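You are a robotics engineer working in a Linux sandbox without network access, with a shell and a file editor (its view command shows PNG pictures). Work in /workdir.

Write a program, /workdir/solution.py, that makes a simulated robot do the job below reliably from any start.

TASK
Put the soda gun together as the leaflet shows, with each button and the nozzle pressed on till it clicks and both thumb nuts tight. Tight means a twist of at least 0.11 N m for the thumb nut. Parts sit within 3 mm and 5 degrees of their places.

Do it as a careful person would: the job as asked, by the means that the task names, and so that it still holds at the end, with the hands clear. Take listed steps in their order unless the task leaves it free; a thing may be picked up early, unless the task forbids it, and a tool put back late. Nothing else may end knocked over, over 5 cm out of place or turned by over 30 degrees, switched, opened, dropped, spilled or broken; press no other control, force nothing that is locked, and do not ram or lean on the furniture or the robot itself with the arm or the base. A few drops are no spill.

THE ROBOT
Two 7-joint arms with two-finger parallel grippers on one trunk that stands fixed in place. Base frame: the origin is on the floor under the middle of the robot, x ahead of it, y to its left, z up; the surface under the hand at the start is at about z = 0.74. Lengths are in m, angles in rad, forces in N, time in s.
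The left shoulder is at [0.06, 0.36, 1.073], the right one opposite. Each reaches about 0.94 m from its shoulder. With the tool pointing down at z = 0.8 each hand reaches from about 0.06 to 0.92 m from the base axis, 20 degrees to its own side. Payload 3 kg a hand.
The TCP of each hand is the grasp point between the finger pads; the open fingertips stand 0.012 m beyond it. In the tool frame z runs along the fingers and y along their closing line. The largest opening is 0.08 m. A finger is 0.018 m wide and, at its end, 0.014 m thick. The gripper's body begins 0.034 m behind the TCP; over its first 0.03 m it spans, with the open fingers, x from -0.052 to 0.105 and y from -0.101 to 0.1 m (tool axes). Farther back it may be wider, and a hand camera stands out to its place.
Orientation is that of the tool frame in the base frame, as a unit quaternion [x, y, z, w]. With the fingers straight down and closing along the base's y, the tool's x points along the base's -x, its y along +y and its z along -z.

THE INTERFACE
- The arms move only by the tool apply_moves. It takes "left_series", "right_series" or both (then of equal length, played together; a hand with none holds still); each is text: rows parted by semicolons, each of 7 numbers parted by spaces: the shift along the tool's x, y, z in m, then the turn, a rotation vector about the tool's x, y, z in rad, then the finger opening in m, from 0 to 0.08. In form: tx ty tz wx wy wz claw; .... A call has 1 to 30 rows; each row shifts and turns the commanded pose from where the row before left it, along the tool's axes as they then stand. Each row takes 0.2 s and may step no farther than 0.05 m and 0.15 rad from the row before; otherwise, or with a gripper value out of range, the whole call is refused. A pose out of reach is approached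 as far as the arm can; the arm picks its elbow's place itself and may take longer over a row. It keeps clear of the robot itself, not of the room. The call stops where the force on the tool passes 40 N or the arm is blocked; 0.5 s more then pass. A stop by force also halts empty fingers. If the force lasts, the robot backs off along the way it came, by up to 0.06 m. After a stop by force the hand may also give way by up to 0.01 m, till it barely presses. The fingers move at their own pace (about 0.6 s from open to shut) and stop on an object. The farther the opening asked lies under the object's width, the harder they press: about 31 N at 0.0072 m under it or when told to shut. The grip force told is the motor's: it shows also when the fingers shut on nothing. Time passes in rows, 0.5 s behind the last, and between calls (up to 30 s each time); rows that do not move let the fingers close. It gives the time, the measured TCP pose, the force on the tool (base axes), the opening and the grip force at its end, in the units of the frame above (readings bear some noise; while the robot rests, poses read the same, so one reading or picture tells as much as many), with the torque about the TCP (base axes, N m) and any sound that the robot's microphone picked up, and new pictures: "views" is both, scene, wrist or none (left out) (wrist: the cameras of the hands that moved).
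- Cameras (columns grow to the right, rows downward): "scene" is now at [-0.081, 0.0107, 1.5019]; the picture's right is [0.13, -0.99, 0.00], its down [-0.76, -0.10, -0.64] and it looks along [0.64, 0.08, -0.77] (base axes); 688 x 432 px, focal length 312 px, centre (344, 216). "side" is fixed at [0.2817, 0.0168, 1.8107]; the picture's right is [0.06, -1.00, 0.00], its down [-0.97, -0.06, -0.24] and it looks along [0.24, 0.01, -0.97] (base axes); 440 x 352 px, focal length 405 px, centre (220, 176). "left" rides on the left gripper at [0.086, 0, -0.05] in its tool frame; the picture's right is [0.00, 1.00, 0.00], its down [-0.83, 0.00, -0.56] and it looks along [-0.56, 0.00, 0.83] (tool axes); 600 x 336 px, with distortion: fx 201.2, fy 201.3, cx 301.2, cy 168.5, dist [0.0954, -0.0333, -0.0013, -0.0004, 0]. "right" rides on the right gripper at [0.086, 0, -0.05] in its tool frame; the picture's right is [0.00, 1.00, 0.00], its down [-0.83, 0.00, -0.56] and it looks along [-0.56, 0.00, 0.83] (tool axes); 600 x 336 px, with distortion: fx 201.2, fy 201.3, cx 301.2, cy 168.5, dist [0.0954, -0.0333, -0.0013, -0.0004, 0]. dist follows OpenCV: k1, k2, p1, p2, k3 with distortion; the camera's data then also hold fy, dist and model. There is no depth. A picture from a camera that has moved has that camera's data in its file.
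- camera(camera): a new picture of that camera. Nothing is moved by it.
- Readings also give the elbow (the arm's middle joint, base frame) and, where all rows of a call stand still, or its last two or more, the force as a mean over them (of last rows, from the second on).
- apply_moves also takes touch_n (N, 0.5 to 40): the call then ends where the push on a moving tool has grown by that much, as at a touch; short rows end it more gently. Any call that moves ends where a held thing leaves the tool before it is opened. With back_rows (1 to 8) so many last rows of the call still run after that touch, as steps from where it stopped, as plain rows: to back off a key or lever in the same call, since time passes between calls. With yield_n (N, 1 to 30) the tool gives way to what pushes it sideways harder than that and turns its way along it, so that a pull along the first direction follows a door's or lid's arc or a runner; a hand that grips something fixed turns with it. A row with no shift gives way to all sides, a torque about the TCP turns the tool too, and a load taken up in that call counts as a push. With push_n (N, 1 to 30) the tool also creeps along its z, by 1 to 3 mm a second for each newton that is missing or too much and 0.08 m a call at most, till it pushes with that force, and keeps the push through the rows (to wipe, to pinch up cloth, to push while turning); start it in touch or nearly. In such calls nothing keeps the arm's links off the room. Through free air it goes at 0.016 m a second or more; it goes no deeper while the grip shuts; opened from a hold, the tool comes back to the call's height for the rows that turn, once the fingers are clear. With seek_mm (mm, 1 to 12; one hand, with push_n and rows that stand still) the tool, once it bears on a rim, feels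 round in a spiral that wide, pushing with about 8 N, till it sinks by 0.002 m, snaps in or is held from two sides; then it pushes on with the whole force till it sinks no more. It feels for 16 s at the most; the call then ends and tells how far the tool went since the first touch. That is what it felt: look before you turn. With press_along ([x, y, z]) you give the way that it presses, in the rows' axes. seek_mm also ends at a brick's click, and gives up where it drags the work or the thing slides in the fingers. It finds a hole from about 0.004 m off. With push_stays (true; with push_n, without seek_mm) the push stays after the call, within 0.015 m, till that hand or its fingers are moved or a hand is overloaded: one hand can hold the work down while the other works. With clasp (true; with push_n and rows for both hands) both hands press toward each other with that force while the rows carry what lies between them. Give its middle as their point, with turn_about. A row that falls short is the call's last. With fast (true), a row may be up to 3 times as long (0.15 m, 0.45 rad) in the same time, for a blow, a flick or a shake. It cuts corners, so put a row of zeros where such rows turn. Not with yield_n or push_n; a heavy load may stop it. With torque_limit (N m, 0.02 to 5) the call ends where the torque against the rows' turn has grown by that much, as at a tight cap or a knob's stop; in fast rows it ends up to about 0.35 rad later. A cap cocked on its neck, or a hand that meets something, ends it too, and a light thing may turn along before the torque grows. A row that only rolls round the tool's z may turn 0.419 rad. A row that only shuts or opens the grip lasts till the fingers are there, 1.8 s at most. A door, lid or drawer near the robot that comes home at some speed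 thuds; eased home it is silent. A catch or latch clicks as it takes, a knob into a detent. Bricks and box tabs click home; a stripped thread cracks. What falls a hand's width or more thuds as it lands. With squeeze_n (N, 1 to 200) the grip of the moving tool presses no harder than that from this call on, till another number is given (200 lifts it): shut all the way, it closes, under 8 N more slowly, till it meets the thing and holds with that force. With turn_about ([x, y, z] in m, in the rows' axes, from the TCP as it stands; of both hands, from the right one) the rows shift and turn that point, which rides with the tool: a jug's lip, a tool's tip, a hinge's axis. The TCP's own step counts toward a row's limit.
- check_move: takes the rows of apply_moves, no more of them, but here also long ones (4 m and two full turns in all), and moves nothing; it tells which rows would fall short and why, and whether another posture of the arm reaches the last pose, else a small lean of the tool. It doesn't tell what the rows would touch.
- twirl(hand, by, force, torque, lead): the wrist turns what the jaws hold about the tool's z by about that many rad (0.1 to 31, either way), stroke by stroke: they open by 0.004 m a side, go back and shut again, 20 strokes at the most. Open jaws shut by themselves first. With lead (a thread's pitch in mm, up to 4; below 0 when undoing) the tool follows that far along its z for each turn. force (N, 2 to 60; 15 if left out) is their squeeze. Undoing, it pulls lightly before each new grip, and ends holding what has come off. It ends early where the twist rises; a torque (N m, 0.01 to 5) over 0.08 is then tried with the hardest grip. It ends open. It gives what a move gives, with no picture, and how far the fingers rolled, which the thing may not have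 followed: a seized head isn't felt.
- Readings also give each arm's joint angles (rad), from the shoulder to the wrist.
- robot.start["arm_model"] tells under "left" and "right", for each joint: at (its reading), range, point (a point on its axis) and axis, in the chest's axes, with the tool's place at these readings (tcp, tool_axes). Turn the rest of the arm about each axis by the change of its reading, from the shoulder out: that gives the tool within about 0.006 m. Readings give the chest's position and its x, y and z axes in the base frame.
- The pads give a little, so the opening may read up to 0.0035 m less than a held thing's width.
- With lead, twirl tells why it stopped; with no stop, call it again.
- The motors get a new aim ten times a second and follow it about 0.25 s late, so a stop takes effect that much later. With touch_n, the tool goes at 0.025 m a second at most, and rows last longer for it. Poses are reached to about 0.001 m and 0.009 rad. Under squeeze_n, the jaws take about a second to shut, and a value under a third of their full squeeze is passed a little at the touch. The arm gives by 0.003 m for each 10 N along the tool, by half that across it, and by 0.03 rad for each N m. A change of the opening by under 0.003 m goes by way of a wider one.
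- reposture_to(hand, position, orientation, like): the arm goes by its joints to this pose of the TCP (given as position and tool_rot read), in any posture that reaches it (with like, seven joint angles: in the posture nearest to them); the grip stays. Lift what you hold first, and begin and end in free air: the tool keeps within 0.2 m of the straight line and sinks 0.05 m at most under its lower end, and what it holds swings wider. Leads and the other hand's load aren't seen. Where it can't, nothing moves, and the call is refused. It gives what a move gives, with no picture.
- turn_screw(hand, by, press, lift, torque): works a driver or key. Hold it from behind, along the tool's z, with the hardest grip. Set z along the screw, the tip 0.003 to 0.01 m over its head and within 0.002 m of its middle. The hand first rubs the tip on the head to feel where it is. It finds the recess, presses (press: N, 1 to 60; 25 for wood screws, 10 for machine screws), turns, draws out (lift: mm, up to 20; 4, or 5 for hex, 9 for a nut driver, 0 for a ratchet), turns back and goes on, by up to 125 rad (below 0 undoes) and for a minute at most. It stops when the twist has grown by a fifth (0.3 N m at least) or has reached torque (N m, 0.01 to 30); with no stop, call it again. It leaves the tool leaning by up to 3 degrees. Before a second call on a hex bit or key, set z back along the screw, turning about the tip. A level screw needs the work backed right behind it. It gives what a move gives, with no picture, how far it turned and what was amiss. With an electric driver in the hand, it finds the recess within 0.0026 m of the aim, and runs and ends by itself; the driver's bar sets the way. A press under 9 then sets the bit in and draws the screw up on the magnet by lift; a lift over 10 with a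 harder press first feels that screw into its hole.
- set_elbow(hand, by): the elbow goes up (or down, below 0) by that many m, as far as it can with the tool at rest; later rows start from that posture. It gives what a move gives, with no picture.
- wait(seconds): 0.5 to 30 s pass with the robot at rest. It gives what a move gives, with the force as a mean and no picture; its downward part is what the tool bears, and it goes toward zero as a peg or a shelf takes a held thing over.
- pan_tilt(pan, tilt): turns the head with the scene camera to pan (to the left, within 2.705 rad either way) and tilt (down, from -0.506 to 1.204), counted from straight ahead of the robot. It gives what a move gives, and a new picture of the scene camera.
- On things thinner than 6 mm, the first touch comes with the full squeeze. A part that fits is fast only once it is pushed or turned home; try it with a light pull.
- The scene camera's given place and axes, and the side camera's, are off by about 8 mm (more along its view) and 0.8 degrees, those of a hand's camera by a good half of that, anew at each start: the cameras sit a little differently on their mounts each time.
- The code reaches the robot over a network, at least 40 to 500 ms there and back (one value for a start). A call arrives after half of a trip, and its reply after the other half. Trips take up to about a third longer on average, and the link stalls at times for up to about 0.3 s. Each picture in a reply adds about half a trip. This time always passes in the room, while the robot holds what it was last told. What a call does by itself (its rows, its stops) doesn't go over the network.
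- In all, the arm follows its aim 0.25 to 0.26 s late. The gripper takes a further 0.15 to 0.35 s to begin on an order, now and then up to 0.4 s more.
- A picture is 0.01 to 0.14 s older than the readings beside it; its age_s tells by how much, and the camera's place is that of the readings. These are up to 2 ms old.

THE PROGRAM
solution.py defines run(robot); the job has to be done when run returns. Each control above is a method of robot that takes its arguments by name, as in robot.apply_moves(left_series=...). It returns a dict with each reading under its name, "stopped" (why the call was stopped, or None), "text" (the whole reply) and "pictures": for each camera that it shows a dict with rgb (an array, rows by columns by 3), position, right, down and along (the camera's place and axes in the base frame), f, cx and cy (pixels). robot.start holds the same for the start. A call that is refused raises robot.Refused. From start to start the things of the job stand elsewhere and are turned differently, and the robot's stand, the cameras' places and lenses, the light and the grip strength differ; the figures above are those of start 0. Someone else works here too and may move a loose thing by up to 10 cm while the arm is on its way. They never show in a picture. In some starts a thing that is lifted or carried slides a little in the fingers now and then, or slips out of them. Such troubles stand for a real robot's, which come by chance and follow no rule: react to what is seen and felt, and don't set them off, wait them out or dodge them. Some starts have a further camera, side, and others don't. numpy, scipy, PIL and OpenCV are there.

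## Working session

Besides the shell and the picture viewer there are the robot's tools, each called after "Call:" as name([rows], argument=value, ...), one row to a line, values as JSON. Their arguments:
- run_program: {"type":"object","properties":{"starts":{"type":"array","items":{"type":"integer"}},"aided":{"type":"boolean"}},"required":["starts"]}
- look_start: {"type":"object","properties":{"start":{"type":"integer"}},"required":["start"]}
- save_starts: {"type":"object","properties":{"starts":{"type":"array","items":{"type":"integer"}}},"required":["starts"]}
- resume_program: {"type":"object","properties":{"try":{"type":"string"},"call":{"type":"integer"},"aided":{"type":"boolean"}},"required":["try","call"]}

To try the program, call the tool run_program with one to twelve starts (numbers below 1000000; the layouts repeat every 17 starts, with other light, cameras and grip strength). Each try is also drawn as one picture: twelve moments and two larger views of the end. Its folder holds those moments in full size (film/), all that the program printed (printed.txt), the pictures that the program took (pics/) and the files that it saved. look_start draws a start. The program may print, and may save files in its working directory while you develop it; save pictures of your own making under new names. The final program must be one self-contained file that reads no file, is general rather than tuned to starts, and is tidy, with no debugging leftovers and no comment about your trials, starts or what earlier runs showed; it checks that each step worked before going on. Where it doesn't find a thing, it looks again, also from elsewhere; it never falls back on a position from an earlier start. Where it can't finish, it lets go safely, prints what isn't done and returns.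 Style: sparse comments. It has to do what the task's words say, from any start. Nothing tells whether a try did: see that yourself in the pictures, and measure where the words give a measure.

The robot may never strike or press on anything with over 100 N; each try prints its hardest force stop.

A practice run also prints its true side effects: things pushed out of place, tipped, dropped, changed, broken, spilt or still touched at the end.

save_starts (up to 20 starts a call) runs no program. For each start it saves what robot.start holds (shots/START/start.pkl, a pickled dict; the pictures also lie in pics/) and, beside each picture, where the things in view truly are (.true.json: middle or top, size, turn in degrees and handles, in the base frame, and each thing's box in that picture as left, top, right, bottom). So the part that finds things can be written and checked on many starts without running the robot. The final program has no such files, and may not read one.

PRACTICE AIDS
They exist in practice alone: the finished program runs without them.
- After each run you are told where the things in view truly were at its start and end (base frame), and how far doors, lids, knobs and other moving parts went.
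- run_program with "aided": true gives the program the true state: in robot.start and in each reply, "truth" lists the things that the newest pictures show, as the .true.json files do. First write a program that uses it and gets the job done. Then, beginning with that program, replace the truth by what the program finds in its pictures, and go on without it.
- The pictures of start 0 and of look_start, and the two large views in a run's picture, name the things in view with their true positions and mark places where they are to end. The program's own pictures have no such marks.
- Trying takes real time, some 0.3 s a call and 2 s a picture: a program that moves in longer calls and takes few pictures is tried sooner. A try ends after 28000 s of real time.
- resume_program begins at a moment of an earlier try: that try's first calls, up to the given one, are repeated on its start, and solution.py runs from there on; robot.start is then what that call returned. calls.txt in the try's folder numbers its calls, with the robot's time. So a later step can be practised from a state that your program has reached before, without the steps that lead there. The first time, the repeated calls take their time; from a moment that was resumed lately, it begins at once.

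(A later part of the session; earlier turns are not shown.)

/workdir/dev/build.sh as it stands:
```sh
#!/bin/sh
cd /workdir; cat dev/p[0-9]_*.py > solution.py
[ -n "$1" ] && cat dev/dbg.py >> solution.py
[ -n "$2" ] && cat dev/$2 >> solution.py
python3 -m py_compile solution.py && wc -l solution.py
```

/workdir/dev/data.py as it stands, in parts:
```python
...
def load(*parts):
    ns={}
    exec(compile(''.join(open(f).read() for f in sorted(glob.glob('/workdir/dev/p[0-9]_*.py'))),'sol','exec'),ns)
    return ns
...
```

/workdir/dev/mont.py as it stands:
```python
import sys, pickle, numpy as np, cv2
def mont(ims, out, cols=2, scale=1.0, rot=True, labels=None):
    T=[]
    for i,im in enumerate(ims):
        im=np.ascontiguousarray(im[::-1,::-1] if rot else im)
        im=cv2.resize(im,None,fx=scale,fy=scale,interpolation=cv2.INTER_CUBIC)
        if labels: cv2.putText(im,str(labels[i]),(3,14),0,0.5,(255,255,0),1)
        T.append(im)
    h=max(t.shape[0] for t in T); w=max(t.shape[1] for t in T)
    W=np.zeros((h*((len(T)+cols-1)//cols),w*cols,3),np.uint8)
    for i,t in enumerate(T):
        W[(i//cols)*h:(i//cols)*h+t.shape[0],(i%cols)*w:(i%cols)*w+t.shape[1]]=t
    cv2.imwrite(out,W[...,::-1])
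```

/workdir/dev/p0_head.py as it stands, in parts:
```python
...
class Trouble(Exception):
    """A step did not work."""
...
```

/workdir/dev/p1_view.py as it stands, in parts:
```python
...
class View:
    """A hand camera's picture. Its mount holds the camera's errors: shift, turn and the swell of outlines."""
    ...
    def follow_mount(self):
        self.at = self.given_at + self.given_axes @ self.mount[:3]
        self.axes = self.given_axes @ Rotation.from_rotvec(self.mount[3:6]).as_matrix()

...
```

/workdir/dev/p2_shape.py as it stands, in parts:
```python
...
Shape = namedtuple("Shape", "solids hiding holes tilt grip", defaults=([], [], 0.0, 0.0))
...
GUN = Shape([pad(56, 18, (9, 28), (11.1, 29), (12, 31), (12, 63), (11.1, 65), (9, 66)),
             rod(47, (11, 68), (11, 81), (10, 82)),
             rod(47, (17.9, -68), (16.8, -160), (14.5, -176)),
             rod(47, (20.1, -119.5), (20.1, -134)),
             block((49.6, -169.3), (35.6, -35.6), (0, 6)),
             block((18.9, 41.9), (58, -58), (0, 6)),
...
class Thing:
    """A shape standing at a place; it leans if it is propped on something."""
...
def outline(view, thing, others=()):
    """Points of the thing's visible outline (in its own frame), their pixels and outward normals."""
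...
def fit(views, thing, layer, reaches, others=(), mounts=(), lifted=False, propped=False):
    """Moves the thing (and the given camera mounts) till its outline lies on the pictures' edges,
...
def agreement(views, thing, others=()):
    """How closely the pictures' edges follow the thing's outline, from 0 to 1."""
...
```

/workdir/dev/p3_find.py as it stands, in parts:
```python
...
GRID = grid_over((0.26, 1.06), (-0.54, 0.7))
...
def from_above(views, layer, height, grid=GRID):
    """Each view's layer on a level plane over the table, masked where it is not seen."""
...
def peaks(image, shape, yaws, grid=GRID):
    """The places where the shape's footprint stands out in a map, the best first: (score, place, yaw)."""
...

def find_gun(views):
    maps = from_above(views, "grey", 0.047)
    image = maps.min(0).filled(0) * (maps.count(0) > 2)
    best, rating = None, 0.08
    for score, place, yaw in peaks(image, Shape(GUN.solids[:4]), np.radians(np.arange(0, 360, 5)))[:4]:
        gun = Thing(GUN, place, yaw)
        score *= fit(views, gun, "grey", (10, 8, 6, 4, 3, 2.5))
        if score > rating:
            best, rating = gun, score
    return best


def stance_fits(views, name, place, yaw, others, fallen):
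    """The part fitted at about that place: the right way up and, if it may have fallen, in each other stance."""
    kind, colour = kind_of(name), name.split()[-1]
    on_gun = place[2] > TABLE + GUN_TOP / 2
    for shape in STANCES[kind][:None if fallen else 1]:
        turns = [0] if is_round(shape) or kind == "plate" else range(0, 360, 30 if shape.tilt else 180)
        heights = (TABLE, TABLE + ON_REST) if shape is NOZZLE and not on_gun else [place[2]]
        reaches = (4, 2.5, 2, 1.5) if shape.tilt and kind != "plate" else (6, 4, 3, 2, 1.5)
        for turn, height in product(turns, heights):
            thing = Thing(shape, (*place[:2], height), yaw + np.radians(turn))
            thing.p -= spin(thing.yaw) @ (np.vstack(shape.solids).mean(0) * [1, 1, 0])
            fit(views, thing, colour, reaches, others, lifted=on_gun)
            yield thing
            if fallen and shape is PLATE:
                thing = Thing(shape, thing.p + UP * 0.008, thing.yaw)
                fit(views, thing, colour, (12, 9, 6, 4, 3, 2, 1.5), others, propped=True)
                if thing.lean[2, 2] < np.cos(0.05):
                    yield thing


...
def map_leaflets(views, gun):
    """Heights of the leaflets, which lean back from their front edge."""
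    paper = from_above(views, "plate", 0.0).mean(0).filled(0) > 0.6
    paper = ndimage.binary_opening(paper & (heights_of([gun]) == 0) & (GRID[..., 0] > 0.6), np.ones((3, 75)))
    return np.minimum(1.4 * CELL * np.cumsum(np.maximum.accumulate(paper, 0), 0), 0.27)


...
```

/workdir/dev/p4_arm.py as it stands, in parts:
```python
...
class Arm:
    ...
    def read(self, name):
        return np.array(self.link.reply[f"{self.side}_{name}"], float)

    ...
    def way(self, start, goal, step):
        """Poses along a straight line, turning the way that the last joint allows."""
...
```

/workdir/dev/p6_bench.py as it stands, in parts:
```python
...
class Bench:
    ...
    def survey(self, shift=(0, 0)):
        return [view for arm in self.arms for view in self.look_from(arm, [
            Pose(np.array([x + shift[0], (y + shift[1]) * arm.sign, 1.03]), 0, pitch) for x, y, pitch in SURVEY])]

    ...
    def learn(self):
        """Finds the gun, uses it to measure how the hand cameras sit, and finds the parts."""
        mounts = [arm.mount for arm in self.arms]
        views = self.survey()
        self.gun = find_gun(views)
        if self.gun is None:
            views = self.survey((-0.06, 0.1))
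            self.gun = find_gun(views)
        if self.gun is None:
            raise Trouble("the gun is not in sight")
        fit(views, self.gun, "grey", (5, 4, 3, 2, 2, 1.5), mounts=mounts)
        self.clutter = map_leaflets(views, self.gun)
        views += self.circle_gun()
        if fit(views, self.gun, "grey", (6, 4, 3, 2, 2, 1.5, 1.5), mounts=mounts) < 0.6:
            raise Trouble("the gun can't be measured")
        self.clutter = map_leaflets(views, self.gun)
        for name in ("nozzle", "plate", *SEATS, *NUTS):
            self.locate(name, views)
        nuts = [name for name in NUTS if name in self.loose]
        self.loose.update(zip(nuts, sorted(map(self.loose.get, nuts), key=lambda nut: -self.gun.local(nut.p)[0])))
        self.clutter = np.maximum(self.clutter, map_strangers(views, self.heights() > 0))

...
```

```bash
cd /workdir/dev; cat > t42.py <<'E'
"""find_gun candidates in all runs"""
from data import *
import time
S=load(); globals().update(S)
for d in sys.argv[1:]:
  for f in sorted(glob.glob(f'/workdir/runs/{d}*/views.pkl')):
    D=pickle.load(open(f,'rb'))
    m={s:np.zeros(7) for s in ('right','left')}
    vs=[View(e['pic'],e['width'],m[e['side']]) for e in D['views'][:8]]; del D
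    maps = from_above(vs, "grey", 0.047)
    image = maps.min(0).filled(0) * (maps.count(0) > 2) * (GRID[..., 0] > 0.4)
    line=f.split('/')[-2]; t0=time.time()
    for score, place, yaw in peaks(image, Shape(GUN.solids[:4]), np.radians(np.arange(0, 360, 5)))[:4]:
        gun = Thing(GUN, place, yaw)
        for x in m.values(): x[:]=0
        for v in vs: v.follow_mount()
        sh=fit(vs, gun, "grey", (10, 8, 6, 4, 3, 2.5))
        s2=fit(vs, gun, "grey", (5, 4, 3, 2, 2, 1.5), mounts=list(m.values()))
        line+=f" | {score:.2f} {sh:.2f} {s2:.2f} a{agreement(vs,gun):.2f} {np.degrees(gun.yaw):.0f}"
    print(line,f'{time.time()-t0:.0f}s',flush=True)
E
python3 t42.py 030 024 > /tmp/a.txt & python3 t42.py 026 020 027 > /tmp/b.txt; wait; cat /tmp/a.txt /tmp/b.txt
```

```text
030_start85 | 0.61 0.47 0.96 a0.65 90 | 0.45 0.29 0.42 a0.21 259 | 0.44 0.28 0.41 a0.21 261 | 0.44 0.30 0.42 a0.30 274 25s
030_start86 | 0.49 0.25 0.95 a0.68 90 | 0.41 0.32 0.52 a0.30 270 | 0.41 0.35 0.52 a0.30 270 | 0.41 0.29 0.38 a0.19 258 10s
030_start87 | 0.60 0.62 0.98 a0.70 90 | 0.44 0.22 0.37 a0.26 270 | 0.43 0.22 0.33 a0.21 85 | 0.42 0.26 0.37 a0.26 270 16s
030_start88 | 0.58 0.46 0.97 a0.70 90 | 0.40 0.31 0.40 a0.21 258 | 0.31 0.24 0.31 a0.19 55 | 0.30 0.23 0.30 a0.19 161 8s
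030_start89 | 0.62 0.68 0.96 a0.72 90 | 0.41 0.31 0.40 a0.19 301 | 0.41 0.42 0.59 a0.38 270 | 0.36 0.28 0.39 a0.21 298 10s
030_start90 | 0.66 0.46 0.97 a0.71 90 | 0.45 0.34 0.46 a0.23 261 | 0.44 0.38 0.55 a0.32 270 | 0.43 0.47 0.69 a0.45 270 20s
030_start91 | 0.53 0.53 0.96 a0.67 90 | 0.49 0.38 0.54 a0.30 269 | 0.46 0.27 0.31 a0.17 274 | 0.45 0.28 0.36 a0.20 274 11s
030_start92 | 0.60 0.72 0.96 a0.66 90 | 0.59 0.72 0.96 a0.66 90 | 0.46 0.37 0.46 a0.22 259 | 0.45 0.30 0.34 a0.16 130 14s
030_start93 | 0.57 0.43 0.96 a0.68 90 | 0.46 0.33 0.47 a0.23 259 | 0.46 0.33 0.41 a0.22 261 | 0.38 0.28 0.39 a0.21 111 9s
030_start94 | 0.63 0.71 0.96 a0.71 90 | 0.39 0.28 0.32 a0.19 306 | 0.37 0.20 0.29 a0.19 7 | 0.37 0.34 0.37 a0.17 240 7s
030_start95 | 0.65 0.44 0.94 a0.60 90 | 0.49 0.28 0.48 a0.28 269 | 0.49 0.27 0.56 a0.31 270 | 0.36 0.36 0.41 a0.23 85 11s
030_start96 | 0.49 0.40 0.94 a0.62 90 | 0.44 0.35 0.48 a0.27 271 | 0.44 0.28 0.39 a0.20 258 | 0.36 0.26 0.30 a0.17 293 13s
024_start53 | 0.57 0.34 0.97 a0.68 90 | 0.43 0.27 0.39 a0.20 257 | 0.36 0.30 0.42 a0.26 269 | 0.36 0.18 0.26 a0.16 226 10s
024_start54 | 0.49 0.36 0.97 a0.69 90 | 0.42 0.35 0.44 a0.24 270 | 0.26 0.24 0.35 a0.20 55 | 0.26 0.26 0.31 a0.19 251 13s
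024_start56 | 0.53 0.38 0.95 a0.60 90 | 0.43 0.31 0.37 a0.19 261 | 0.37 0.23 0.27 a0.15 132 | 0.36 0.30 0.31 a0.15 281 10s
024_start57 | 0.63 0.64 0.95 a0.61 90 | 0.62 0.64 0.95 a0.61 90 | 0.51 0.43 0.57 a0.31 269 | 0.37 0.25 0.31 a0.17 276 11s
024_start59 | 0.57 0.62 0.97 a0.64 90 | 0.46 0.31 0.42 a0.21 259 | 0.43 0.23 0.32 a0.19 111 | 0.41 0.26 0.28 a0.15 283 11s
024_start61 | 0.63 0.54 0.94 a0.66 90 | 0.62 0.54 0.94 a0.66 90 | 0.49 0.34 0.47 a0.28 268 | 0.47 0.37 0.55 a0.31 269 14s
024_start64 | 0.54 0.42 0.93 a0.62 90 | 0.40 0.39 0.55 a0.31 270 | 0.36 0.30 0.36 a0.17 300 | 0.35 0.28 0.37 a0.18 298 12s
024_start65 | 0.54 0.61 0.96 a0.63 90 | 0.49 0.29 0.42 a0.21 265 | 0.44 0.20 0.38 a0.20 79 | 0.42 0.26 0.44 a0.34 84 11s
026_start68 | 0.62 0.71 0.97 a0.65 90 | 0.46 0.28 0.34 a0.17 257 | 0.45 0.30 0.39 a0.20 258 | 0.37 0.29 0.47 a0.25 88 26s
026_start70 | 0.62 0.66 0.97 a0.66 90 | 0.40 0.17 0.21 a0.14 228 | 0.40 0.22 0.38 a0.25 269 | 0.39 0.27 0.32 a0.19 82 9s
026_start71 | 0.65 0.63 0.95 a0.67 90 | 0.44 0.25 0.42 a0.21 273 | 0.41 0.33 0.43 a0.21 260 | 0.36 0.29 0.36 a0.19 66 16s
026_start72 | 0.61 0.63 0.97 a0.75 90 | 0.41 0.40 0.59 a0.40 270 | 0.35 0.30 0.38 a0.21 302 | 0.30 0.25 0.30 a0.18 19 9s
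026_start73 | 0.52 0.51 0.97 a0.69 90 | 0.44 0.29 0.40 a0.20 260 | 0.41 0.31 0.42 a0.21 259 | 0.41 0.33 0.48 a0.26 270 13s
026_start74 | 0.67 0.50 0.94 a0.60 90 | 0.49 0.37 0.57 a0.31 270 | 0.32 0.22 0.32 a0.18 -5 | 0.32 0.22 0.33 a0.18 -5 18s
026_start76 | 0.62 0.61 0.97 a0.67 90 | 0.47 0.28 0.36 a0.19 262 | 0.41 0.31 0.38 a0.20 110 | 0.40 0.30 0.38 a0.19 276 12s
026_start77 | 0.57 0.50 0.95 a0.66 90 | 0.42 0.31 0.43 a0.21 257 | 0.39 0.31 0.39 a0.22 84 | 0.38 0.31 0.35 a0.17 62 11s
026_start79 | 0.64 0.64 0.94 a0.67 90 | 0.46 0.27 0.31 a0.17 66 | 0.40 0.29 0.40 a0.20 256 | 0.38 0.41 0.53 a0.33 270 10s
026_start80 | 0.52 0.36 0.97 a0.70 90 | 0.47 0.31 0.46 a0.24 259 | 0.41 0.33 0.39 a0.23 88 | 0.39 0.25 0.34 a0.21 104 9s
026_start81 | 0.51 0.45 0.92 a0.64 90 | 0.40 0.32 0.38 a0.19 259 | 0.40 0.29 0.35 a0.19 260 | 0.33 0.28 0.36 a0.20 305 15s
026_start84 | 0.62 0.53 0.97 a0.66 90 | 0.56 0.27 0.36 a0.20 137 | 0.43 0.39 0.56 a0.33 270 | 0.40 0.19 0.26 a0.17 131 8s
020_start34 | 0.63 0.41 0.98 a0.67 90 | 0.47 0.28 0.39 a0.20 257 | 0.47 0.30 0.40 a0.21 259 | 0.38 0.21 0.34 a0.20 265 15s
020_start35 | 0.62 0.52 0.90 a0.62 90 | 0.41 0.34 0.39 a0.21 130 | 0.41 0.31 0.39 a0.21 130 | 0.39 0.30 0.34 a0.18 321 8s
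020_start38 | 0.64 0.59 0.96 a0.72 90 | 0.63 0.59 0.96 a0.72 90 | 0.42 0.29 0.42 a0.22 260 | 0.42 0.29 0.35 a0.19 302 10s
020_start41 | 0.59 0.67 0.97 a0.65 90 | 0.59 0.67 0.97 a0.65 90 | 0.44 0.31 0.44 a0.21 259 | 0.42 0.32 0.36 a0.19 317 15s
020_start45 | 0.57 0.42 0.96 a0.67 90 | 0.40 0.29 0.40 a0.20 257 | 0.40 0.30 0.45 a0.24 270 | 0.38 0.25 0.29 a0.16 289 11s
020_start47 | 0.47 0.48 0.92 a0.66 90 | 0.41 0.38 0.60 a0.34 269 | 0.41 0.30 0.43 a0.23 259 | 0.39 0.29 0.41 a0.23 259 14s
020_start48 | 0.64 0.64 0.97 a0.64 90 | 0.46 0.26 0.42 a0.21 259 | 0.46 0.30 0.41 a0.21 261 | 0.42 0.28 0.38 a0.20 265 10s
020_start49 | 0.67 0.43 0.96 a0.71 90 | 0.43 0.24 0.39 a0.23 86 | 0.42 0.19 0.26 a0.16 147 | 0.37 0.15 0.31 a0.19 139 6s
020_start50 | 0.58 0.48 0.95 a0.60 90 | 0.52 0.26 0.32 a0.20 140 | 0.47 0.29 0.41 a0.20 259 | 0.42 0.28 0.34 a0.17 273 5s
027_start17 | 0.59 0.48 0.97 a0.70 90 | 0.45 0.31 0.39 a0.21 261 | 0.43 0.32 0.39 a0.22 90 | 0.43 0.33 0.42 a0.22 276 5s
027_start20 | 0.61 0.46 0.96 a0.74 90 | 0.41 0.29 0.46 a0.25 271 | 0.34 0.31 0.36 a0.21 54 | 0.32 0.30 0.38 a0.20 233 5s
027_start21 | 0.66 0.59 0.95 a0.63 90 | 0.46 0.27 0.34 a0.16 303 | 0.44 0.29 0.36 a0.18 259 | 0.39 0.25 0.31 a0.16 299 5s
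027_start23 | 0.67 0.50 0.94 a0.66 90 | 0.49 0.35 0.59 a0.34 269 | 0.39 0.28 0.37 a0.20 185 | 0.39 0.28 0.33 a0.20 204 5s
027_start26 | 0.54 0.44 0.95 a0.67 90 | 0.40 0.27 0.34 a0.21 288 | 0.40 0.30 0.36 a0.19 259 | 0.39 0.30 0.37 a0.20 260 5s
```

```bash
cd /workdir/dev; python3 - <<'E'
p='p3_find.py'; s=open(p).read()
a=s.index("def find_gun(views):"); b=s.index("def stance_fits")
s=s[:a]+'''def find_gun(views, mounts):
    """The gun, which also measures how the cameras sit on their mounts; None if nothing has its outline."""
    maps = from_above(views, "grey", 0.047)
    image = maps.min(0).filled(0) * (maps.count(0) > 2)
    for _, place, yaw in peaks(image, Shape(GUN.solids[:4]), np.radians(np.arange(0, 360, 5)))[:8]:
        gun = Thing(GUN, place, yaw)
        fit(views, gun, "grey", (10, 8, 6, 4, 3, 2.5))
        if fit(views, gun, "grey", (5, 4, 3, 2, 2, 1.5), mounts=mounts) > 0.77:
            return gun
        for view in views:
            view.mount[:] = 0
            view.follow_mount()
    return None


'''+s[b:]
open(p,'w').write(s)
p='p6_bench.py'; s=open(p).read()
a=s.index('        """Finds the gun, uses it'); b=s.index("        self.clutter = map_leaflets(views, self.gun)\n        views +=")
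s=s[:a]+'''        """Finds the gun, the parts and what else is in the way."""
        mounts = [arm.mount for arm in self.arms]
        for shift in ((0, 0), (-0.06, 0.1), (0.04, -0.06)):
            views = self.survey(shift)
            self.gun = find_gun(views, mounts)
            if self.gun:
                break
        else:
            raise Trouble("the gun is not in sight")
'''+s[b:]
open(p,'w').write(s)
E
cat > t43.py <<'E'
"""second gun fit share in all runs"""
from data import *
S=load(); globals().update(S)
for d in sys.argv[1:]:
  for f in sorted(glob.glob(f'/workdir/runs/{d}*/views.pkl')):
    D=pickle.load(open(f,'rb'))
    m={s:np.zeros(7) for s in ('right','left')}; ms=list(m.values())
    vs=[View(e['pic'],e['width'],m[e['side']]) for e in D['views'][:8]]
    gun=find_gun(vs,ms)
    vs+=[View(e['pic'],e['width'],m[e['side']]) for e in D['views'][8:16]]; del D
    sh=fit(vs, gun, "grey", (6, 4, 3, 2, 2, 1.5, 1.5), mounts=ms)
    print(f.split('/')[-2][-2:], f'{sh:.2f}', (gun.p[:2]*1000).round(1), np.degrees(gun.yaw).round(1), end='; ', flush=True)
E
python3 t43.py 030 024 > /tmp/a.txt & python3 t43.py 026 027 > /tmp/b.txt; wait; cat /tmp/a.txt /tmp/b.txt; sed -n '/def learn/,/def locate/p' p6_bench.py
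```

```text
85 0.93 [682.7  20. ] 90.0; 86 0.94 [ 733.1 -129. ] 90.1; 87 0.93 [732.8  20.8] 90.0; 88 0.91 [783.1  21. ] 90.0; 89 0.93 [733.7 -80. ] 90.0; 90 0.96 [683.6  19.6] 90.0; 91 0.95 [633.5 -30.4] 90.0; 92 0.94 [ 682.2 -129.9] 90.0; 93 0.93 [682.7 -80. ] 89.9; 94 0.93 [ 732.5 -129.9] 90.1; 95 0.91 [632.5 -29.9] 89.9; 96 0.91 [732.1  19.9] 90.0; 53 0.92 [733.4  20.4] 90.1; 54 0.94 [783.9  20.4] 90.0; 56 0.93 [682.8  19.8] 90.0; 57 0.91 [633.6 -29.7] 90.0; 59 0.90 [683.9 -79.8] 89.9; 61 0.93 [633.2 -30.1] 89.9; 64 0.90 [ 733.6 -129.1] 90.2; 65 0.94 [683.5  19.7] 90.0; 68 0.93 [682.3  20. ] 89.9; 70 0.92 [732.3  20.2] 89.8; 71 0.95 [782.7  19.1] 90.0; 72 0.93 [732.4 -79.5] 90.0; 73 0.93 [682.5  19.6] 89.9; 74 0.91 [632.  -29.8] 89.9; 76 0.94 [682.5 -79.8] 90.0; 77 0.92 [ 732.5 -129.6] 90.0; 79 0.94 [732.7  19.8] 90.0; 80 0.94 [682.3 -80.3] 90.0; 81 0.90 [ 733.6 -129.8] 90.0; 84 0.91 [683.4 -79.1] 89.9; 17 0.95 [682.1  20. ] 90.0; 20 0.94 [782.8  20.5] 90.1; 21 0.92 [732.2 -79.8] 89.9; 23 0.95 [633.2 -30.2] 90.0; 26 0.92 [ 733.3 -130.4] 90.0;     def learn(self):
        """Finds the gun, the parts and what else is in the way."""
        mounts = [arm.mount for arm in self.arms]
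        for shift in ((0, 0), (-0.06, 0.1), (0.04, -0.06)):
            views = self.survey(shift)
            self.gun = find_gun(views, mounts)
            if self.gun:
                break
        else:
            raise Trouble("the gun is not in sight")
        self.clutter = map_leaflets(views, self.gun)
        views += self.circle_gun()
        if fit(views, self.gun, "grey", (6, 4, 3, 2, 2, 1.5, 1.5), mounts=mounts) < 0.6:
            raise Trouble("the gun can't be measured")
        self.clutter = map_leaflets(views, self.gun)
        for name in ("nozzle", "plate", *SEATS, *NUTS):
            self.locate(name, views)
        nuts = [name for name in NUTS if name in self.loose]
        self.loose.update(zip(nuts, sorted(map(self.loose.get, nuts), key=lambda nut: -self.gun.local(nut.p)[0])))
        self.clutter = np.maximum(self.clutter, map_strangers(views, self.heights() > 0))

    def locate(self, name, views, grid=GRID, level=0.0):
```

```bash
cd /workdir/dev; sh build.sh dbg e16.py
```

```text
1410 solution.py
```

Call:
run_program(starts=[18,21,23,25,27,29,31,33], aided=true)

```text
start 18: the program ran to its end; ended at 2820 s after 1359 calls; force stops 1, the hardest at 40 N; side effects: none; picture: runs/031_start18/film.png
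truly, at the start (base frame, m): button plate middle [0.523, -0.072, 0.744], turned -104.0 degrees; red button middle [0.812, 0.089, 0.748], turned -119.0 degrees; green button middle [0.773, -0.012, 0.748], turned 149.0 degrees; blue button middle [0.743, 0.054, 0.748], turned -155.0 degrees; yellow button middle [0.642, -0.214, 0.748], turned 104.0 degrees; white button middle [0.627, 0.223, 0.748], turned -12.0 degrees; orange button middle [0.834, 0.174, 0.748], turned -106.0 degrees; thumb nut middle [0.699, -0.001, 0.75], turned 116.0 degrees; thumb nut middle [0.629, -0.16, 0.75], turned 161.0 degrees; nozzle middle [0.715, 0.156, 0.765], turned -168.0 degrees; nozzle rest middle [0.718, 0.148, 0.747], turned -70.0 degrees; yellow dasher middle [0.623, 0.343, 0.776], turned 90.0 degrees; dust cap middle [0.708, 0.355, 0.75], turned 90.0 degrees; dust cap middle [0.768, 0.355, 0.75], turned 90.0 degrees; red dasher middle [0.623, 0.401, 0.776], turned 90.0 degrees
truly, at the end (base frame, m): button plate middle [0.638, -0.127, 0.758], turned -58.0 degrees; red button middle [0.746, -0.104, 0.816], turned -110.0 degrees; green button middle [0.746, -0.13, 0.816], turned 155.0 degrees; blue button middle [0.746, -0.156, 0.816], turned -171.0 degrees; yellow button middle [0.72, -0.104, 0.816], turned 117.0 degrees; white button middle [0.72, -0.13, 0.816], turned 71.0 degrees; orange button middle [0.72, -0.156, 0.816], turned -132.0 degrees; thumb nut middle [0.733, -0.075, 0.825], turned 80.0 degrees; thumb nut middle [0.633, -0.156, 0.752], turned 160.0 degrees; nozzle middle [0.733, -0.035, 0.787], turned -180.0 degrees; red dasher middle [0.623, 0.401, 0.776], turned 90.0 degrees
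plate: it is not in sight
plate: it is not in sight
LOST plate
rear nut: it is not in sight
rear nut: it is not in sight
LOST rear nut
Not done: plate, rear nut
gun [733.4, -130.4] 89.99 cpu 214

start 21: the program ran to its end; ended at 2500 s after 1079 calls; force stops 0; side effects: none; picture: runs/031_start21/film.png
truly, at the start (base frame, m): button plate middle [0.515, -0.12, 0.744], turned -29.0 degrees; red button middle [0.761, 0.051, 0.748], turned -114.0 degrees; green button middle [0.599, 0.057, 0.748], turned -120.0 degrees; blue button middle [0.561, 0.115, 0.748], turned -44.0 degrees; yellow button middle [0.756, 0.288, 0.748], turned 141.0 degrees; white button middle [0.505, 0.126, 0.748], turned 86.0 degrees; orange button middle [0.625, -0.025, 0.748], turned 1.0 degrees; thumb nut middle [0.625, -0.15, 0.75], turned -94.0 degrees; thumb nut middle [0.66, -0.111, 0.75], turned -1.0 degrees; nozzle middle [0.776, 0.211, 0.765], turned 176.0 degrees; yellow dasher middle [0.623, 0.393, 0.776], turned 90.0 degrees; red dasher middle [0.623, 0.451, 0.776], turned 90.0 degrees; nozzle rest middle [0.776, 0.202, 0.747], turned -86.0 degrees; dust cap middle [0.708, 0.405, 0.75], turned 90.0 degrees; drying block middle [0.623, 0.48, 0.75], turned -90.0 degrees; dust cap middle [0.768, 0.405, 0.75], turned 90.0 degrees
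truly, at the end (base frame, m): button plate middle [0.732, -0.081, 0.81], turned -90.0 degrees; red button middle [0.746, -0.054, 0.816], turned -89.0 degrees; green button middle [0.746, -0.08, 0.816], turned -78.0 degrees; blue button middle [0.746, -0.106, 0.816], turned 14.0 degrees; yellow button middle [0.72, -0.054, 0.816], turned 134.0 degrees; white button middle [0.72, -0.08, 0.816], turned 85.0 degrees; orange button middle [0.72, -0.106, 0.816], turned 11.0 degrees; thumb nut middle [0.733, -0.135, 0.825], turned -137.0 degrees; thumb nut middle [0.733, -0.025, 0.825], turned -40.0 degrees; nozzle middle [0.733, 0.015, 0.787], turned -180.0 degrees; yellow dasher middle [0.623, 0.393, 0.776], turned 90.0 degrees; red dasher middle [0.623, 0.451, 0.776], turned 90.0 degrees
plate: the right arm was stopped: stopped in row 5 (right hand): the held thi
The soda gun is assembled.
gun [732.2, -79.8] 89.96 cpu 152

start 23: the program ran to its end; ended at 3058 s after 1307 calls; force stops 0; side effects: bit dust3 tipped; bit dust3 was pushed out of place; picture: runs/031_start23/film.png
truly, at the start (base frame, m): button plate middle [0.453, -0.31, 0.744], turned -70.0 degrees; red button middle [0.357, 0.183, 0.748], turned -78.0 degrees; green button middle [0.708, 0.17, 0.748], turned -11.0 degrees; blue button middle [0.448, 0.105, 0.748], turned -133.0 degrees; yellow button middle [0.534, 0.097, 0.748], turned -24.0 degrees; white button middle [0.503, 0.197, 0.748], turned 42.0 degrees; orange button middle [0.721, 0.005, 0.748], turned -81.0 degrees; thumb nut middle [0.42, -0.186, 0.75], turned -70.0 degrees; thumb nut middle [0.349, 0.006, 0.75], turned -18.0 degrees; nozzle middle [0.639, 0.111, 0.765], turned 141.0 degrees; nozzle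 rest middle [0.635, 0.103, 0.747], turned -121.0 degrees; yellow dasher middle [0.523, 0.443, 0.776], turned 90.0 degrees; leaflet middle [0.88, -0.01, 0.873], turned -91.0 degrees; dust cap middle [0.608, 0.455, 0.75], turned 90.0 degrees; dust cap middle [0.668, 0.455, 0.75], turned 90.0 degrees
truly, at the end (base frame, m): button plate middle [0.466, -0.046, 0.744], turned 50.0 degrees; red button middle [0.646, -0.004, 0.816], turned -80.0 degrees; green button middle [0.646, -0.03, 0.816], turned -45.0 degrees; blue button middle [0.646, -0.056, 0.816], turned -128.0 degrees; yellow button middle [0.633, -0.014, 0.814], turned -30.0 degrees; white button middle [0.62, -0.03, 0.816], turned 50.0 degrees; orange button middle [0.62, -0.056, 0.816], turned -113.0 degrees; thumb nut middle [0.633, -0.085, 0.825], turned 23.0 degrees; thumb nut middle [0.633, 0.025, 0.825], turned 139.0 degrees; nozzle middle [0.633, 0.065, 0.787], turned 0.0 degrees; yellow dasher middle [0.523, 0.443, 0.776], turned 90.0 degrees; red dasher middle [0.523, 0.501, 0.776], turned 90.0 degrees; purple dasher middle [0.523, 0.559, 0.776], turned 90.0 degrees; drying block middle [0.523, 0.53, 0.75], turned -90.0 degrees
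yellow: it can't be fetched
yellow: it can't be fetched
LOST yellow
white: it can't be fetched
plate: it does not go down over the buttons
plate: it does not go down over the buttons
LOST plate
Not done: yellow, plate
gun [633.1, -30.3] 90.0 cpu 340

start 25: the program ran to its end; ended at 2489 s after 970 calls; force stops 1, the hardest at 40 N; side effects: none; picture: runs/031_start25/film.png
truly, at the start (base frame, m): button plate middle [0.561, -0.222, 0.744], turned 126.0 degrees; red button middle [0.678, 0.044, 0.748], turned 122.0 degrees; green button middle [0.459, 0.004, 0.748], turned -177.0 degrees; blue button middle [0.418, 0.092, 0.748], turned 64.0 degrees; yellow button middle [0.411, 0.006, 0.748], turned -11.0 degrees; white button middle [0.551, -0.006, 0.748], turned 54.0 degrees; orange button middle [0.532, 0.202, 0.748], turned 87.0 degrees; thumb nut middle [0.646, 0.003, 0.75], turned 99.0 degrees; thumb nut middle [0.539, -0.094, 0.75], turned 24.0 degrees; nozzle middle [0.611, 0.149, 0.765], turned -163.0 degrees; nozzle rest middle [0.615, 0.141, 0.747], turned -66.0 degrees; yellow dasher middle [0.573, 0.393, 0.776], turned 90.0 degrees; dust cap middle [0.658, 0.405, 0.75], turned 90.0 degrees; red dasher middle [0.573, 0.451, 0.776], turned 90.0 degrees; dust cap middle [0.718, 0.405, 0.75], turned 90.0 degrees; drying block middle [0.573, 0.48, 0.75], turned -90.0 degrees
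truly, at the end (base frame, m): button plate middle [0.44, -0.001, 0.744], turned -110.0 degrees; red button middle [0.699, -0.058, 0.818], turned 150.0 degrees; green button middle [0.696, -0.08, 0.816], turned -156.0 degrees; blue button middle [0.567, -0.271, 0.748], turned 140.0 degrees; yellow button middle [0.67, -0.054, 0.816], turned 116.0 degrees; white button middle [0.67, -0.08, 0.816], turned 64.0 degrees; orange button middle [0.67, -0.106, 0.816], turned 73.0 degrees; thumb nut middle [0.683, -0.135, 0.825], turned 137.0 degrees; thumb nut middle [0.683, -0.025, 0.825], turned 46.0 degrees; nozzle middle [0.683, 0.015, 0.787], turned -1.0 degrees; yellow dasher middle [0.573, 0.393, 0.776], turned 90.0 degrees; red dasher middle [0.573, 0.451, 0.776], turned 90.0 degrees; purple dasher middle [0.573, 0.509, 0.776], turned 90.0 degrees; drying block middle [0.573, 0.48, 0.75], turned -90.0 degrees
blue: the right arm was stopped: stopped in row 2 (right hand): the force on
blue: the right arm was stopped: stopped in row 2 (right hand): the force on
LOST blue
orange: the left arm was stopped: stopped in row 7 (left hand): the held thing
plate: the right arm was stopped: stopped in row 15 (right hand): the held th
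plate: the right arm was stopped: stopped in row 5 (right hand): the held thi
LOST plate
Not done: blue, plate
gun [683.9, -79.7] 89.96 cpu 138

start 27: the program ran to its end; ended at 2587 s after 1123 calls; force stops 0; side effects: none; picture: runs/031_start27/film.png
truly, at the start (base frame, m): button plate middle [0.398, -0.276, 0.744], turned 138.0 degrees; red button middle [0.549, 0.039, 0.748], turned 34.0 degrees; green button middle [0.457, 0.008, 0.748], turned -59.0 degrees; blue button middle [0.454, 0.1, 0.748], turned 81.0 degrees; yellow button middle [0.762, 0.125, 0.748], turned 130.0 degrees; white button middle [0.352, 0.209, 0.748], turned -21.0 degrees; orange button middle [0.592, 0.371, 0.748], turned 100.0 degrees; thumb nut middle [0.537, -0.151, 0.75], turned -38.0 degrees; thumb nut middle [0.563, 0.125, 0.75], turned 54.0 degrees; nozzle middle [0.667, 0.228, 0.765], turned 147.0 degrees; yellow dasher middle [0.523, 0.443, 0.776], turned 90.0 degrees; dust cap middle [0.608, 0.455, 0.75], turned 90.0 degrees; nozzle rest middle [0.663, 0.22, 0.747], turned -115.0 degrees; leaflet middle [0.811, -0.148, 0.873], turned -91.0 degrees; red dasher middle [0.523, 0.501, 0.776], turned 90.0 degrees; dust cap middle [0.668, 0.455, 0.75], turned 90.0 degrees
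truly, at the end (base frame, m): button plate middle [0.632, -0.03, 0.81], turned 90.0 degrees; red button middle [0.646, -0.004, 0.816], turned 33.0 degrees; green button middle [0.646, -0.03, 0.816], turned -76.0 degrees; blue button middle [0.646, -0.056, 0.816], turned 34.0 degrees; yellow button middle [0.62, -0.004, 0.816], turned 99.0 degrees; white button middle [0.62, -0.03, 0.816], turned -153.0 degrees; orange button middle [0.62, -0.056, 0.816], turned 109.0 degrees; thumb nut middle [0.633, -0.085, 0.825], turned -65.0 degrees; thumb nut middle [0.633, 0.025, 0.825], turned -179.0 degrees; nozzle middle [0.633, 0.065, 0.787], turned 0.0 degrees; yellow dasher middle [0.523, 0.443, 0.776], turned 90.0 degrees; red dasher middle [0.523, 0.501, 0.776], turned 90.0 degrees; purple dasher middle [0.523, 0.559, 0.776], turned 90.0 degrees; drying block middle [0.523, 0.53, 0.75], turned -90.0 degrees
The soda gun is assembled.
gun [632.3, -30.1] 89.97 cpu 153

start 29: the program ran to its end; ended at 4051 s after 1580 calls; force stops 0; side effects: none; picture: runs/031_start29/film.png
truly, at the start (base frame, m): button plate middle [0.475, -0.258, 0.744], turned 167.0 degrees; red button middle [0.586, -0.115, 0.748], turned -85.0 degrees; green button middle [0.585, -0.268, 0.748], turned 24.0 degrees; blue button middle [0.597, -0.157, 0.748], turned -100.0 degrees; yellow button middle [0.526, 0.135, 0.748], turned 134.0 degrees; white button middle [0.79, 0.063, 0.748], turned -151.0 degrees; orange button middle [0.582, 0.145, 0.748], turned -137.0 degrees; thumb nut middle [0.801, -0.108, 0.75], turned -53.0 degrees; thumb nut middle [0.671, -0.365, 0.75], turned 173.0 degrees; nozzle middle [0.583, 0.034, 0.765], turned -162.0 degrees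; nozzle rest middle [0.587, 0.026, 0.747], turned -64.0 degrees
truly, at the end (base frame, m): button plate middle [0.682, -0.079, 0.825], turned -90.0 degrees; red button middle [0.696, -0.054, 0.816], turned 140.0 degrees; green button middle [0.696, -0.08, 0.816], turned 64.0 degrees; blue button middle [0.696, -0.106, 0.816], turned -75.0 degrees; yellow button middle [0.67, -0.054, 0.816], turned 164.0 degrees; white button middle [0.667, -0.071, 0.815], turned 113.0 degrees; orange button middle [0.67, -0.106, 0.816], turned -92.0 degrees; thumb nut middle [0.683, -0.025, 0.827], turned -22.0 degrees; thumb nut middle [1.09, -0.417, 0.749], turned -25.0 degrees; nozzle middle [0.683, 0.015, 0.787], turned 0.0 degrees; yellow dasher middle [0.573, 0.393, 0.776], turned 90.0 degrees; red dasher middle [0.573, 0.451, 0.776], turned 90.0 degrees; purple dasher middle [0.573, 0.509, 0.776], turned 90.0 degrees; drying block middle [0.573, 0.48, 0.75], turned -90.0 degrees
yellow: the left arm was stopped: stopped in row 7 (left hand): the held thing
white: it can't be fetched
white: it is not in sight
LOST white
orange: the right arm was stopped: stopped in row 13 (right hand): the held th
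plate: it does not go down over the buttons
plate: no hand can get at it
LOST plate
front nut: it does not turn down tight
front nut: it is not in sight
LOST front nut
rear nut: it is not in sight
rear nut: it is not in sight
LOST rear nut
Not done: white, plate, front nut, rear nut
gun [683.5, -79.8] 90.01 cpu 399

start 31: the program ran to its end; ended at 2012 s after 977 calls; force stops 0; side effects: none; picture: runs/031_start31/film.png
truly, at the start (base frame, m): button plate middle [0.606, -0.288, 0.744], turned -63.0 degrees; red button middle [0.515, 0.113, 0.748], turned 118.0 degrees; green button middle [0.427, 0.372, 0.748], turned -78.0 degrees; blue button middle [0.545, -0.069, 0.748], turned 140.0 degrees; yellow button middle [0.598, 0.082, 0.748], turned -116.0 degrees; white button middle [0.581, -0.015, 0.748], turned -92.0 degrees; orange button middle [0.635, 0.187, 0.748], turned 169.0 degrees; thumb nut middle [0.464, 0.068, 0.75], turned -47.0 degrees; thumb nut middle [0.607, -0.071, 0.75], turned -123.0 degrees; nozzle middle [0.692, 0.289, 0.765], turned -161.0 degrees; nozzle rest middle [0.696, 0.281, 0.747], turned -63.0 degrees; yellow dasher middle [0.573, 0.493, 0.776], turned 90.0 degrees; dust cap middle [0.658, 0.505, 0.75], turned 90.0 degrees; red dasher middle [0.573, 0.551, 0.776], turned 90.0 degrees; dust cap middle [0.718, 0.505, 0.75], turned 90.0 degrees; leaflet middle [0.883, -0.007, 0.873], turned -96.0 degrees
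truly, at the end (base frame, m): button plate middle [0.683, 0.021, 0.81], turned -90.0 degrees; red button middle [0.696, 0.046, 0.816], turned 74.0 degrees; green button middle [0.696, 0.02, 0.816], turned -95.0 degrees; blue button middle [0.696, -0.006, 0.816], turned 91.0 degrees; yellow button middle [0.67, 0.046, 0.816], turned -110.0 degrees; white button middle [0.67, 0.02, 0.816], turned -85.0 degrees; orange button middle [0.67, -0.006, 0.816], turned -143.0 degrees; thumb nut middle [0.497, -0.001, 0.75], turned -93.0 degrees; thumb nut middle [0.683, -0.035, 0.825], turned -158.0 degrees; nozzle middle [0.683, 0.115, 0.787], turned -180.0 degrees; yellow dasher middle [0.573, 0.493, 0.776], turned 90.0 degrees
white: the fingers did not close on it as they should
plate: it is not in sight
plate: it is not in sight
LOST plate
front nut: the left arm was stopped: stopped in row 2 (left hand): the force on t
front nut: the left arm was stopped: stopped in row 2 (left hand): the force on t
LOST front nut
rear nut: the right arm was stopped: stopped in row 2 (right hand): the force on
Not done: plate, front nut
gun [683.6, 20.7] 89.94 cpu 122

start 33: the program ran to its end; ended at 4028 s after 1387 calls; force stops 0; side effects: none; picture: runs/031_start33/film.png
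truly, at the start (base frame, m): button plate middle [0.486, -0.066, 0.744], turned 14.0 degrees; red button middle [0.787, 0.247, 0.748], turned -57.0 degrees; green button middle [0.62, -0.17, 0.748], turned -179.0 degrees; blue button middle [0.751, 0.053, 0.748], turned 62.0 degrees; yellow button middle [0.475, 0.048, 0.748], turned -96.0 degrees; white button middle [0.7, 0.275, 0.748], turned 102.0 degrees; orange button middle [0.77, -0.007, 0.748], turned -177.0 degrees; thumb nut middle [0.574, -0.166, 0.75], turned -44.0 degrees; thumb nut middle [0.614, 0.011, 0.75], turned 36.0 degrees; nozzle middle [0.657, 0.15, 0.765], turned -177.0 degrees; nozzle rest middle [0.658, 0.141, 0.747], turned -80.0 degrees; yellow dasher middle [0.573, 0.393, 0.776], turned 90.0 degrees; dust cap middle [0.658, 0.405, 0.75], turned 90.0 degrees; red dasher middle [0.573, 0.451, 0.776], turned 90.0 degrees; dust cap middle [0.718, 0.405, 0.75], turned 90.0 degrees; dust cap middle [0.658, 0.465, 0.75], turned 90.0 degrees
truly, at the end (base frame, m): button plate middle [0.593, -0.068, 0.773], turned 11.0 degrees; red button middle [0.696, -0.054, 0.816], turned -176.0 degrees; green button middle [0.696, -0.08, 0.816], turned -148.0 degrees; blue button middle [0.797, -0.12, 0.748], turned -72.0 degrees; yellow button middle [0.67, -0.054, 0.816], turned -112.0 degrees; white button middle [0.681, -0.069, 0.814], turned 32.0 degrees; orange button middle [0.67, -0.106, 0.816], turned -125.0 degrees; thumb nut middle [0.683, -0.135, 0.825], turned -87.0 degrees; thumb nut middle [0.614, 0.011, 0.75], turned 36.0 degrees; nozzle middle [0.683, 0.015, 0.787], turned -1.0 degrees; yellow dasher middle [0.573, 0.393, 0.776], turned 90.0 degrees; red dasher middle [0.573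, 0.451, 0.776], turned 90.0 degrees; purple dasher middle [0.573, 0.509, 0.776], turned 90.0 degrees; drying block middle [0.573, 0.48, 0.75], turned -90.0 degrees
blue: it can't be fetched
blue: it can't be fetched
LOST blue
white: it can't be fetched
white: it can't be fetched
LOST white
plate: it is not in sight
plate: it is not in sight
LOST plate
front nut: the right arm was stopped: stopped in row 1 (right hand): the force on
front nut: the right arm was stopped: stopped in row 1 (right hand): the force on
LOST front nut
rear nut: the right arm was stopped: stopped in row 1 (right hand): the held thi
Not done: blue, white, plate, front nut
gun [683.3, -79.8] 90.01 cpu 414
```

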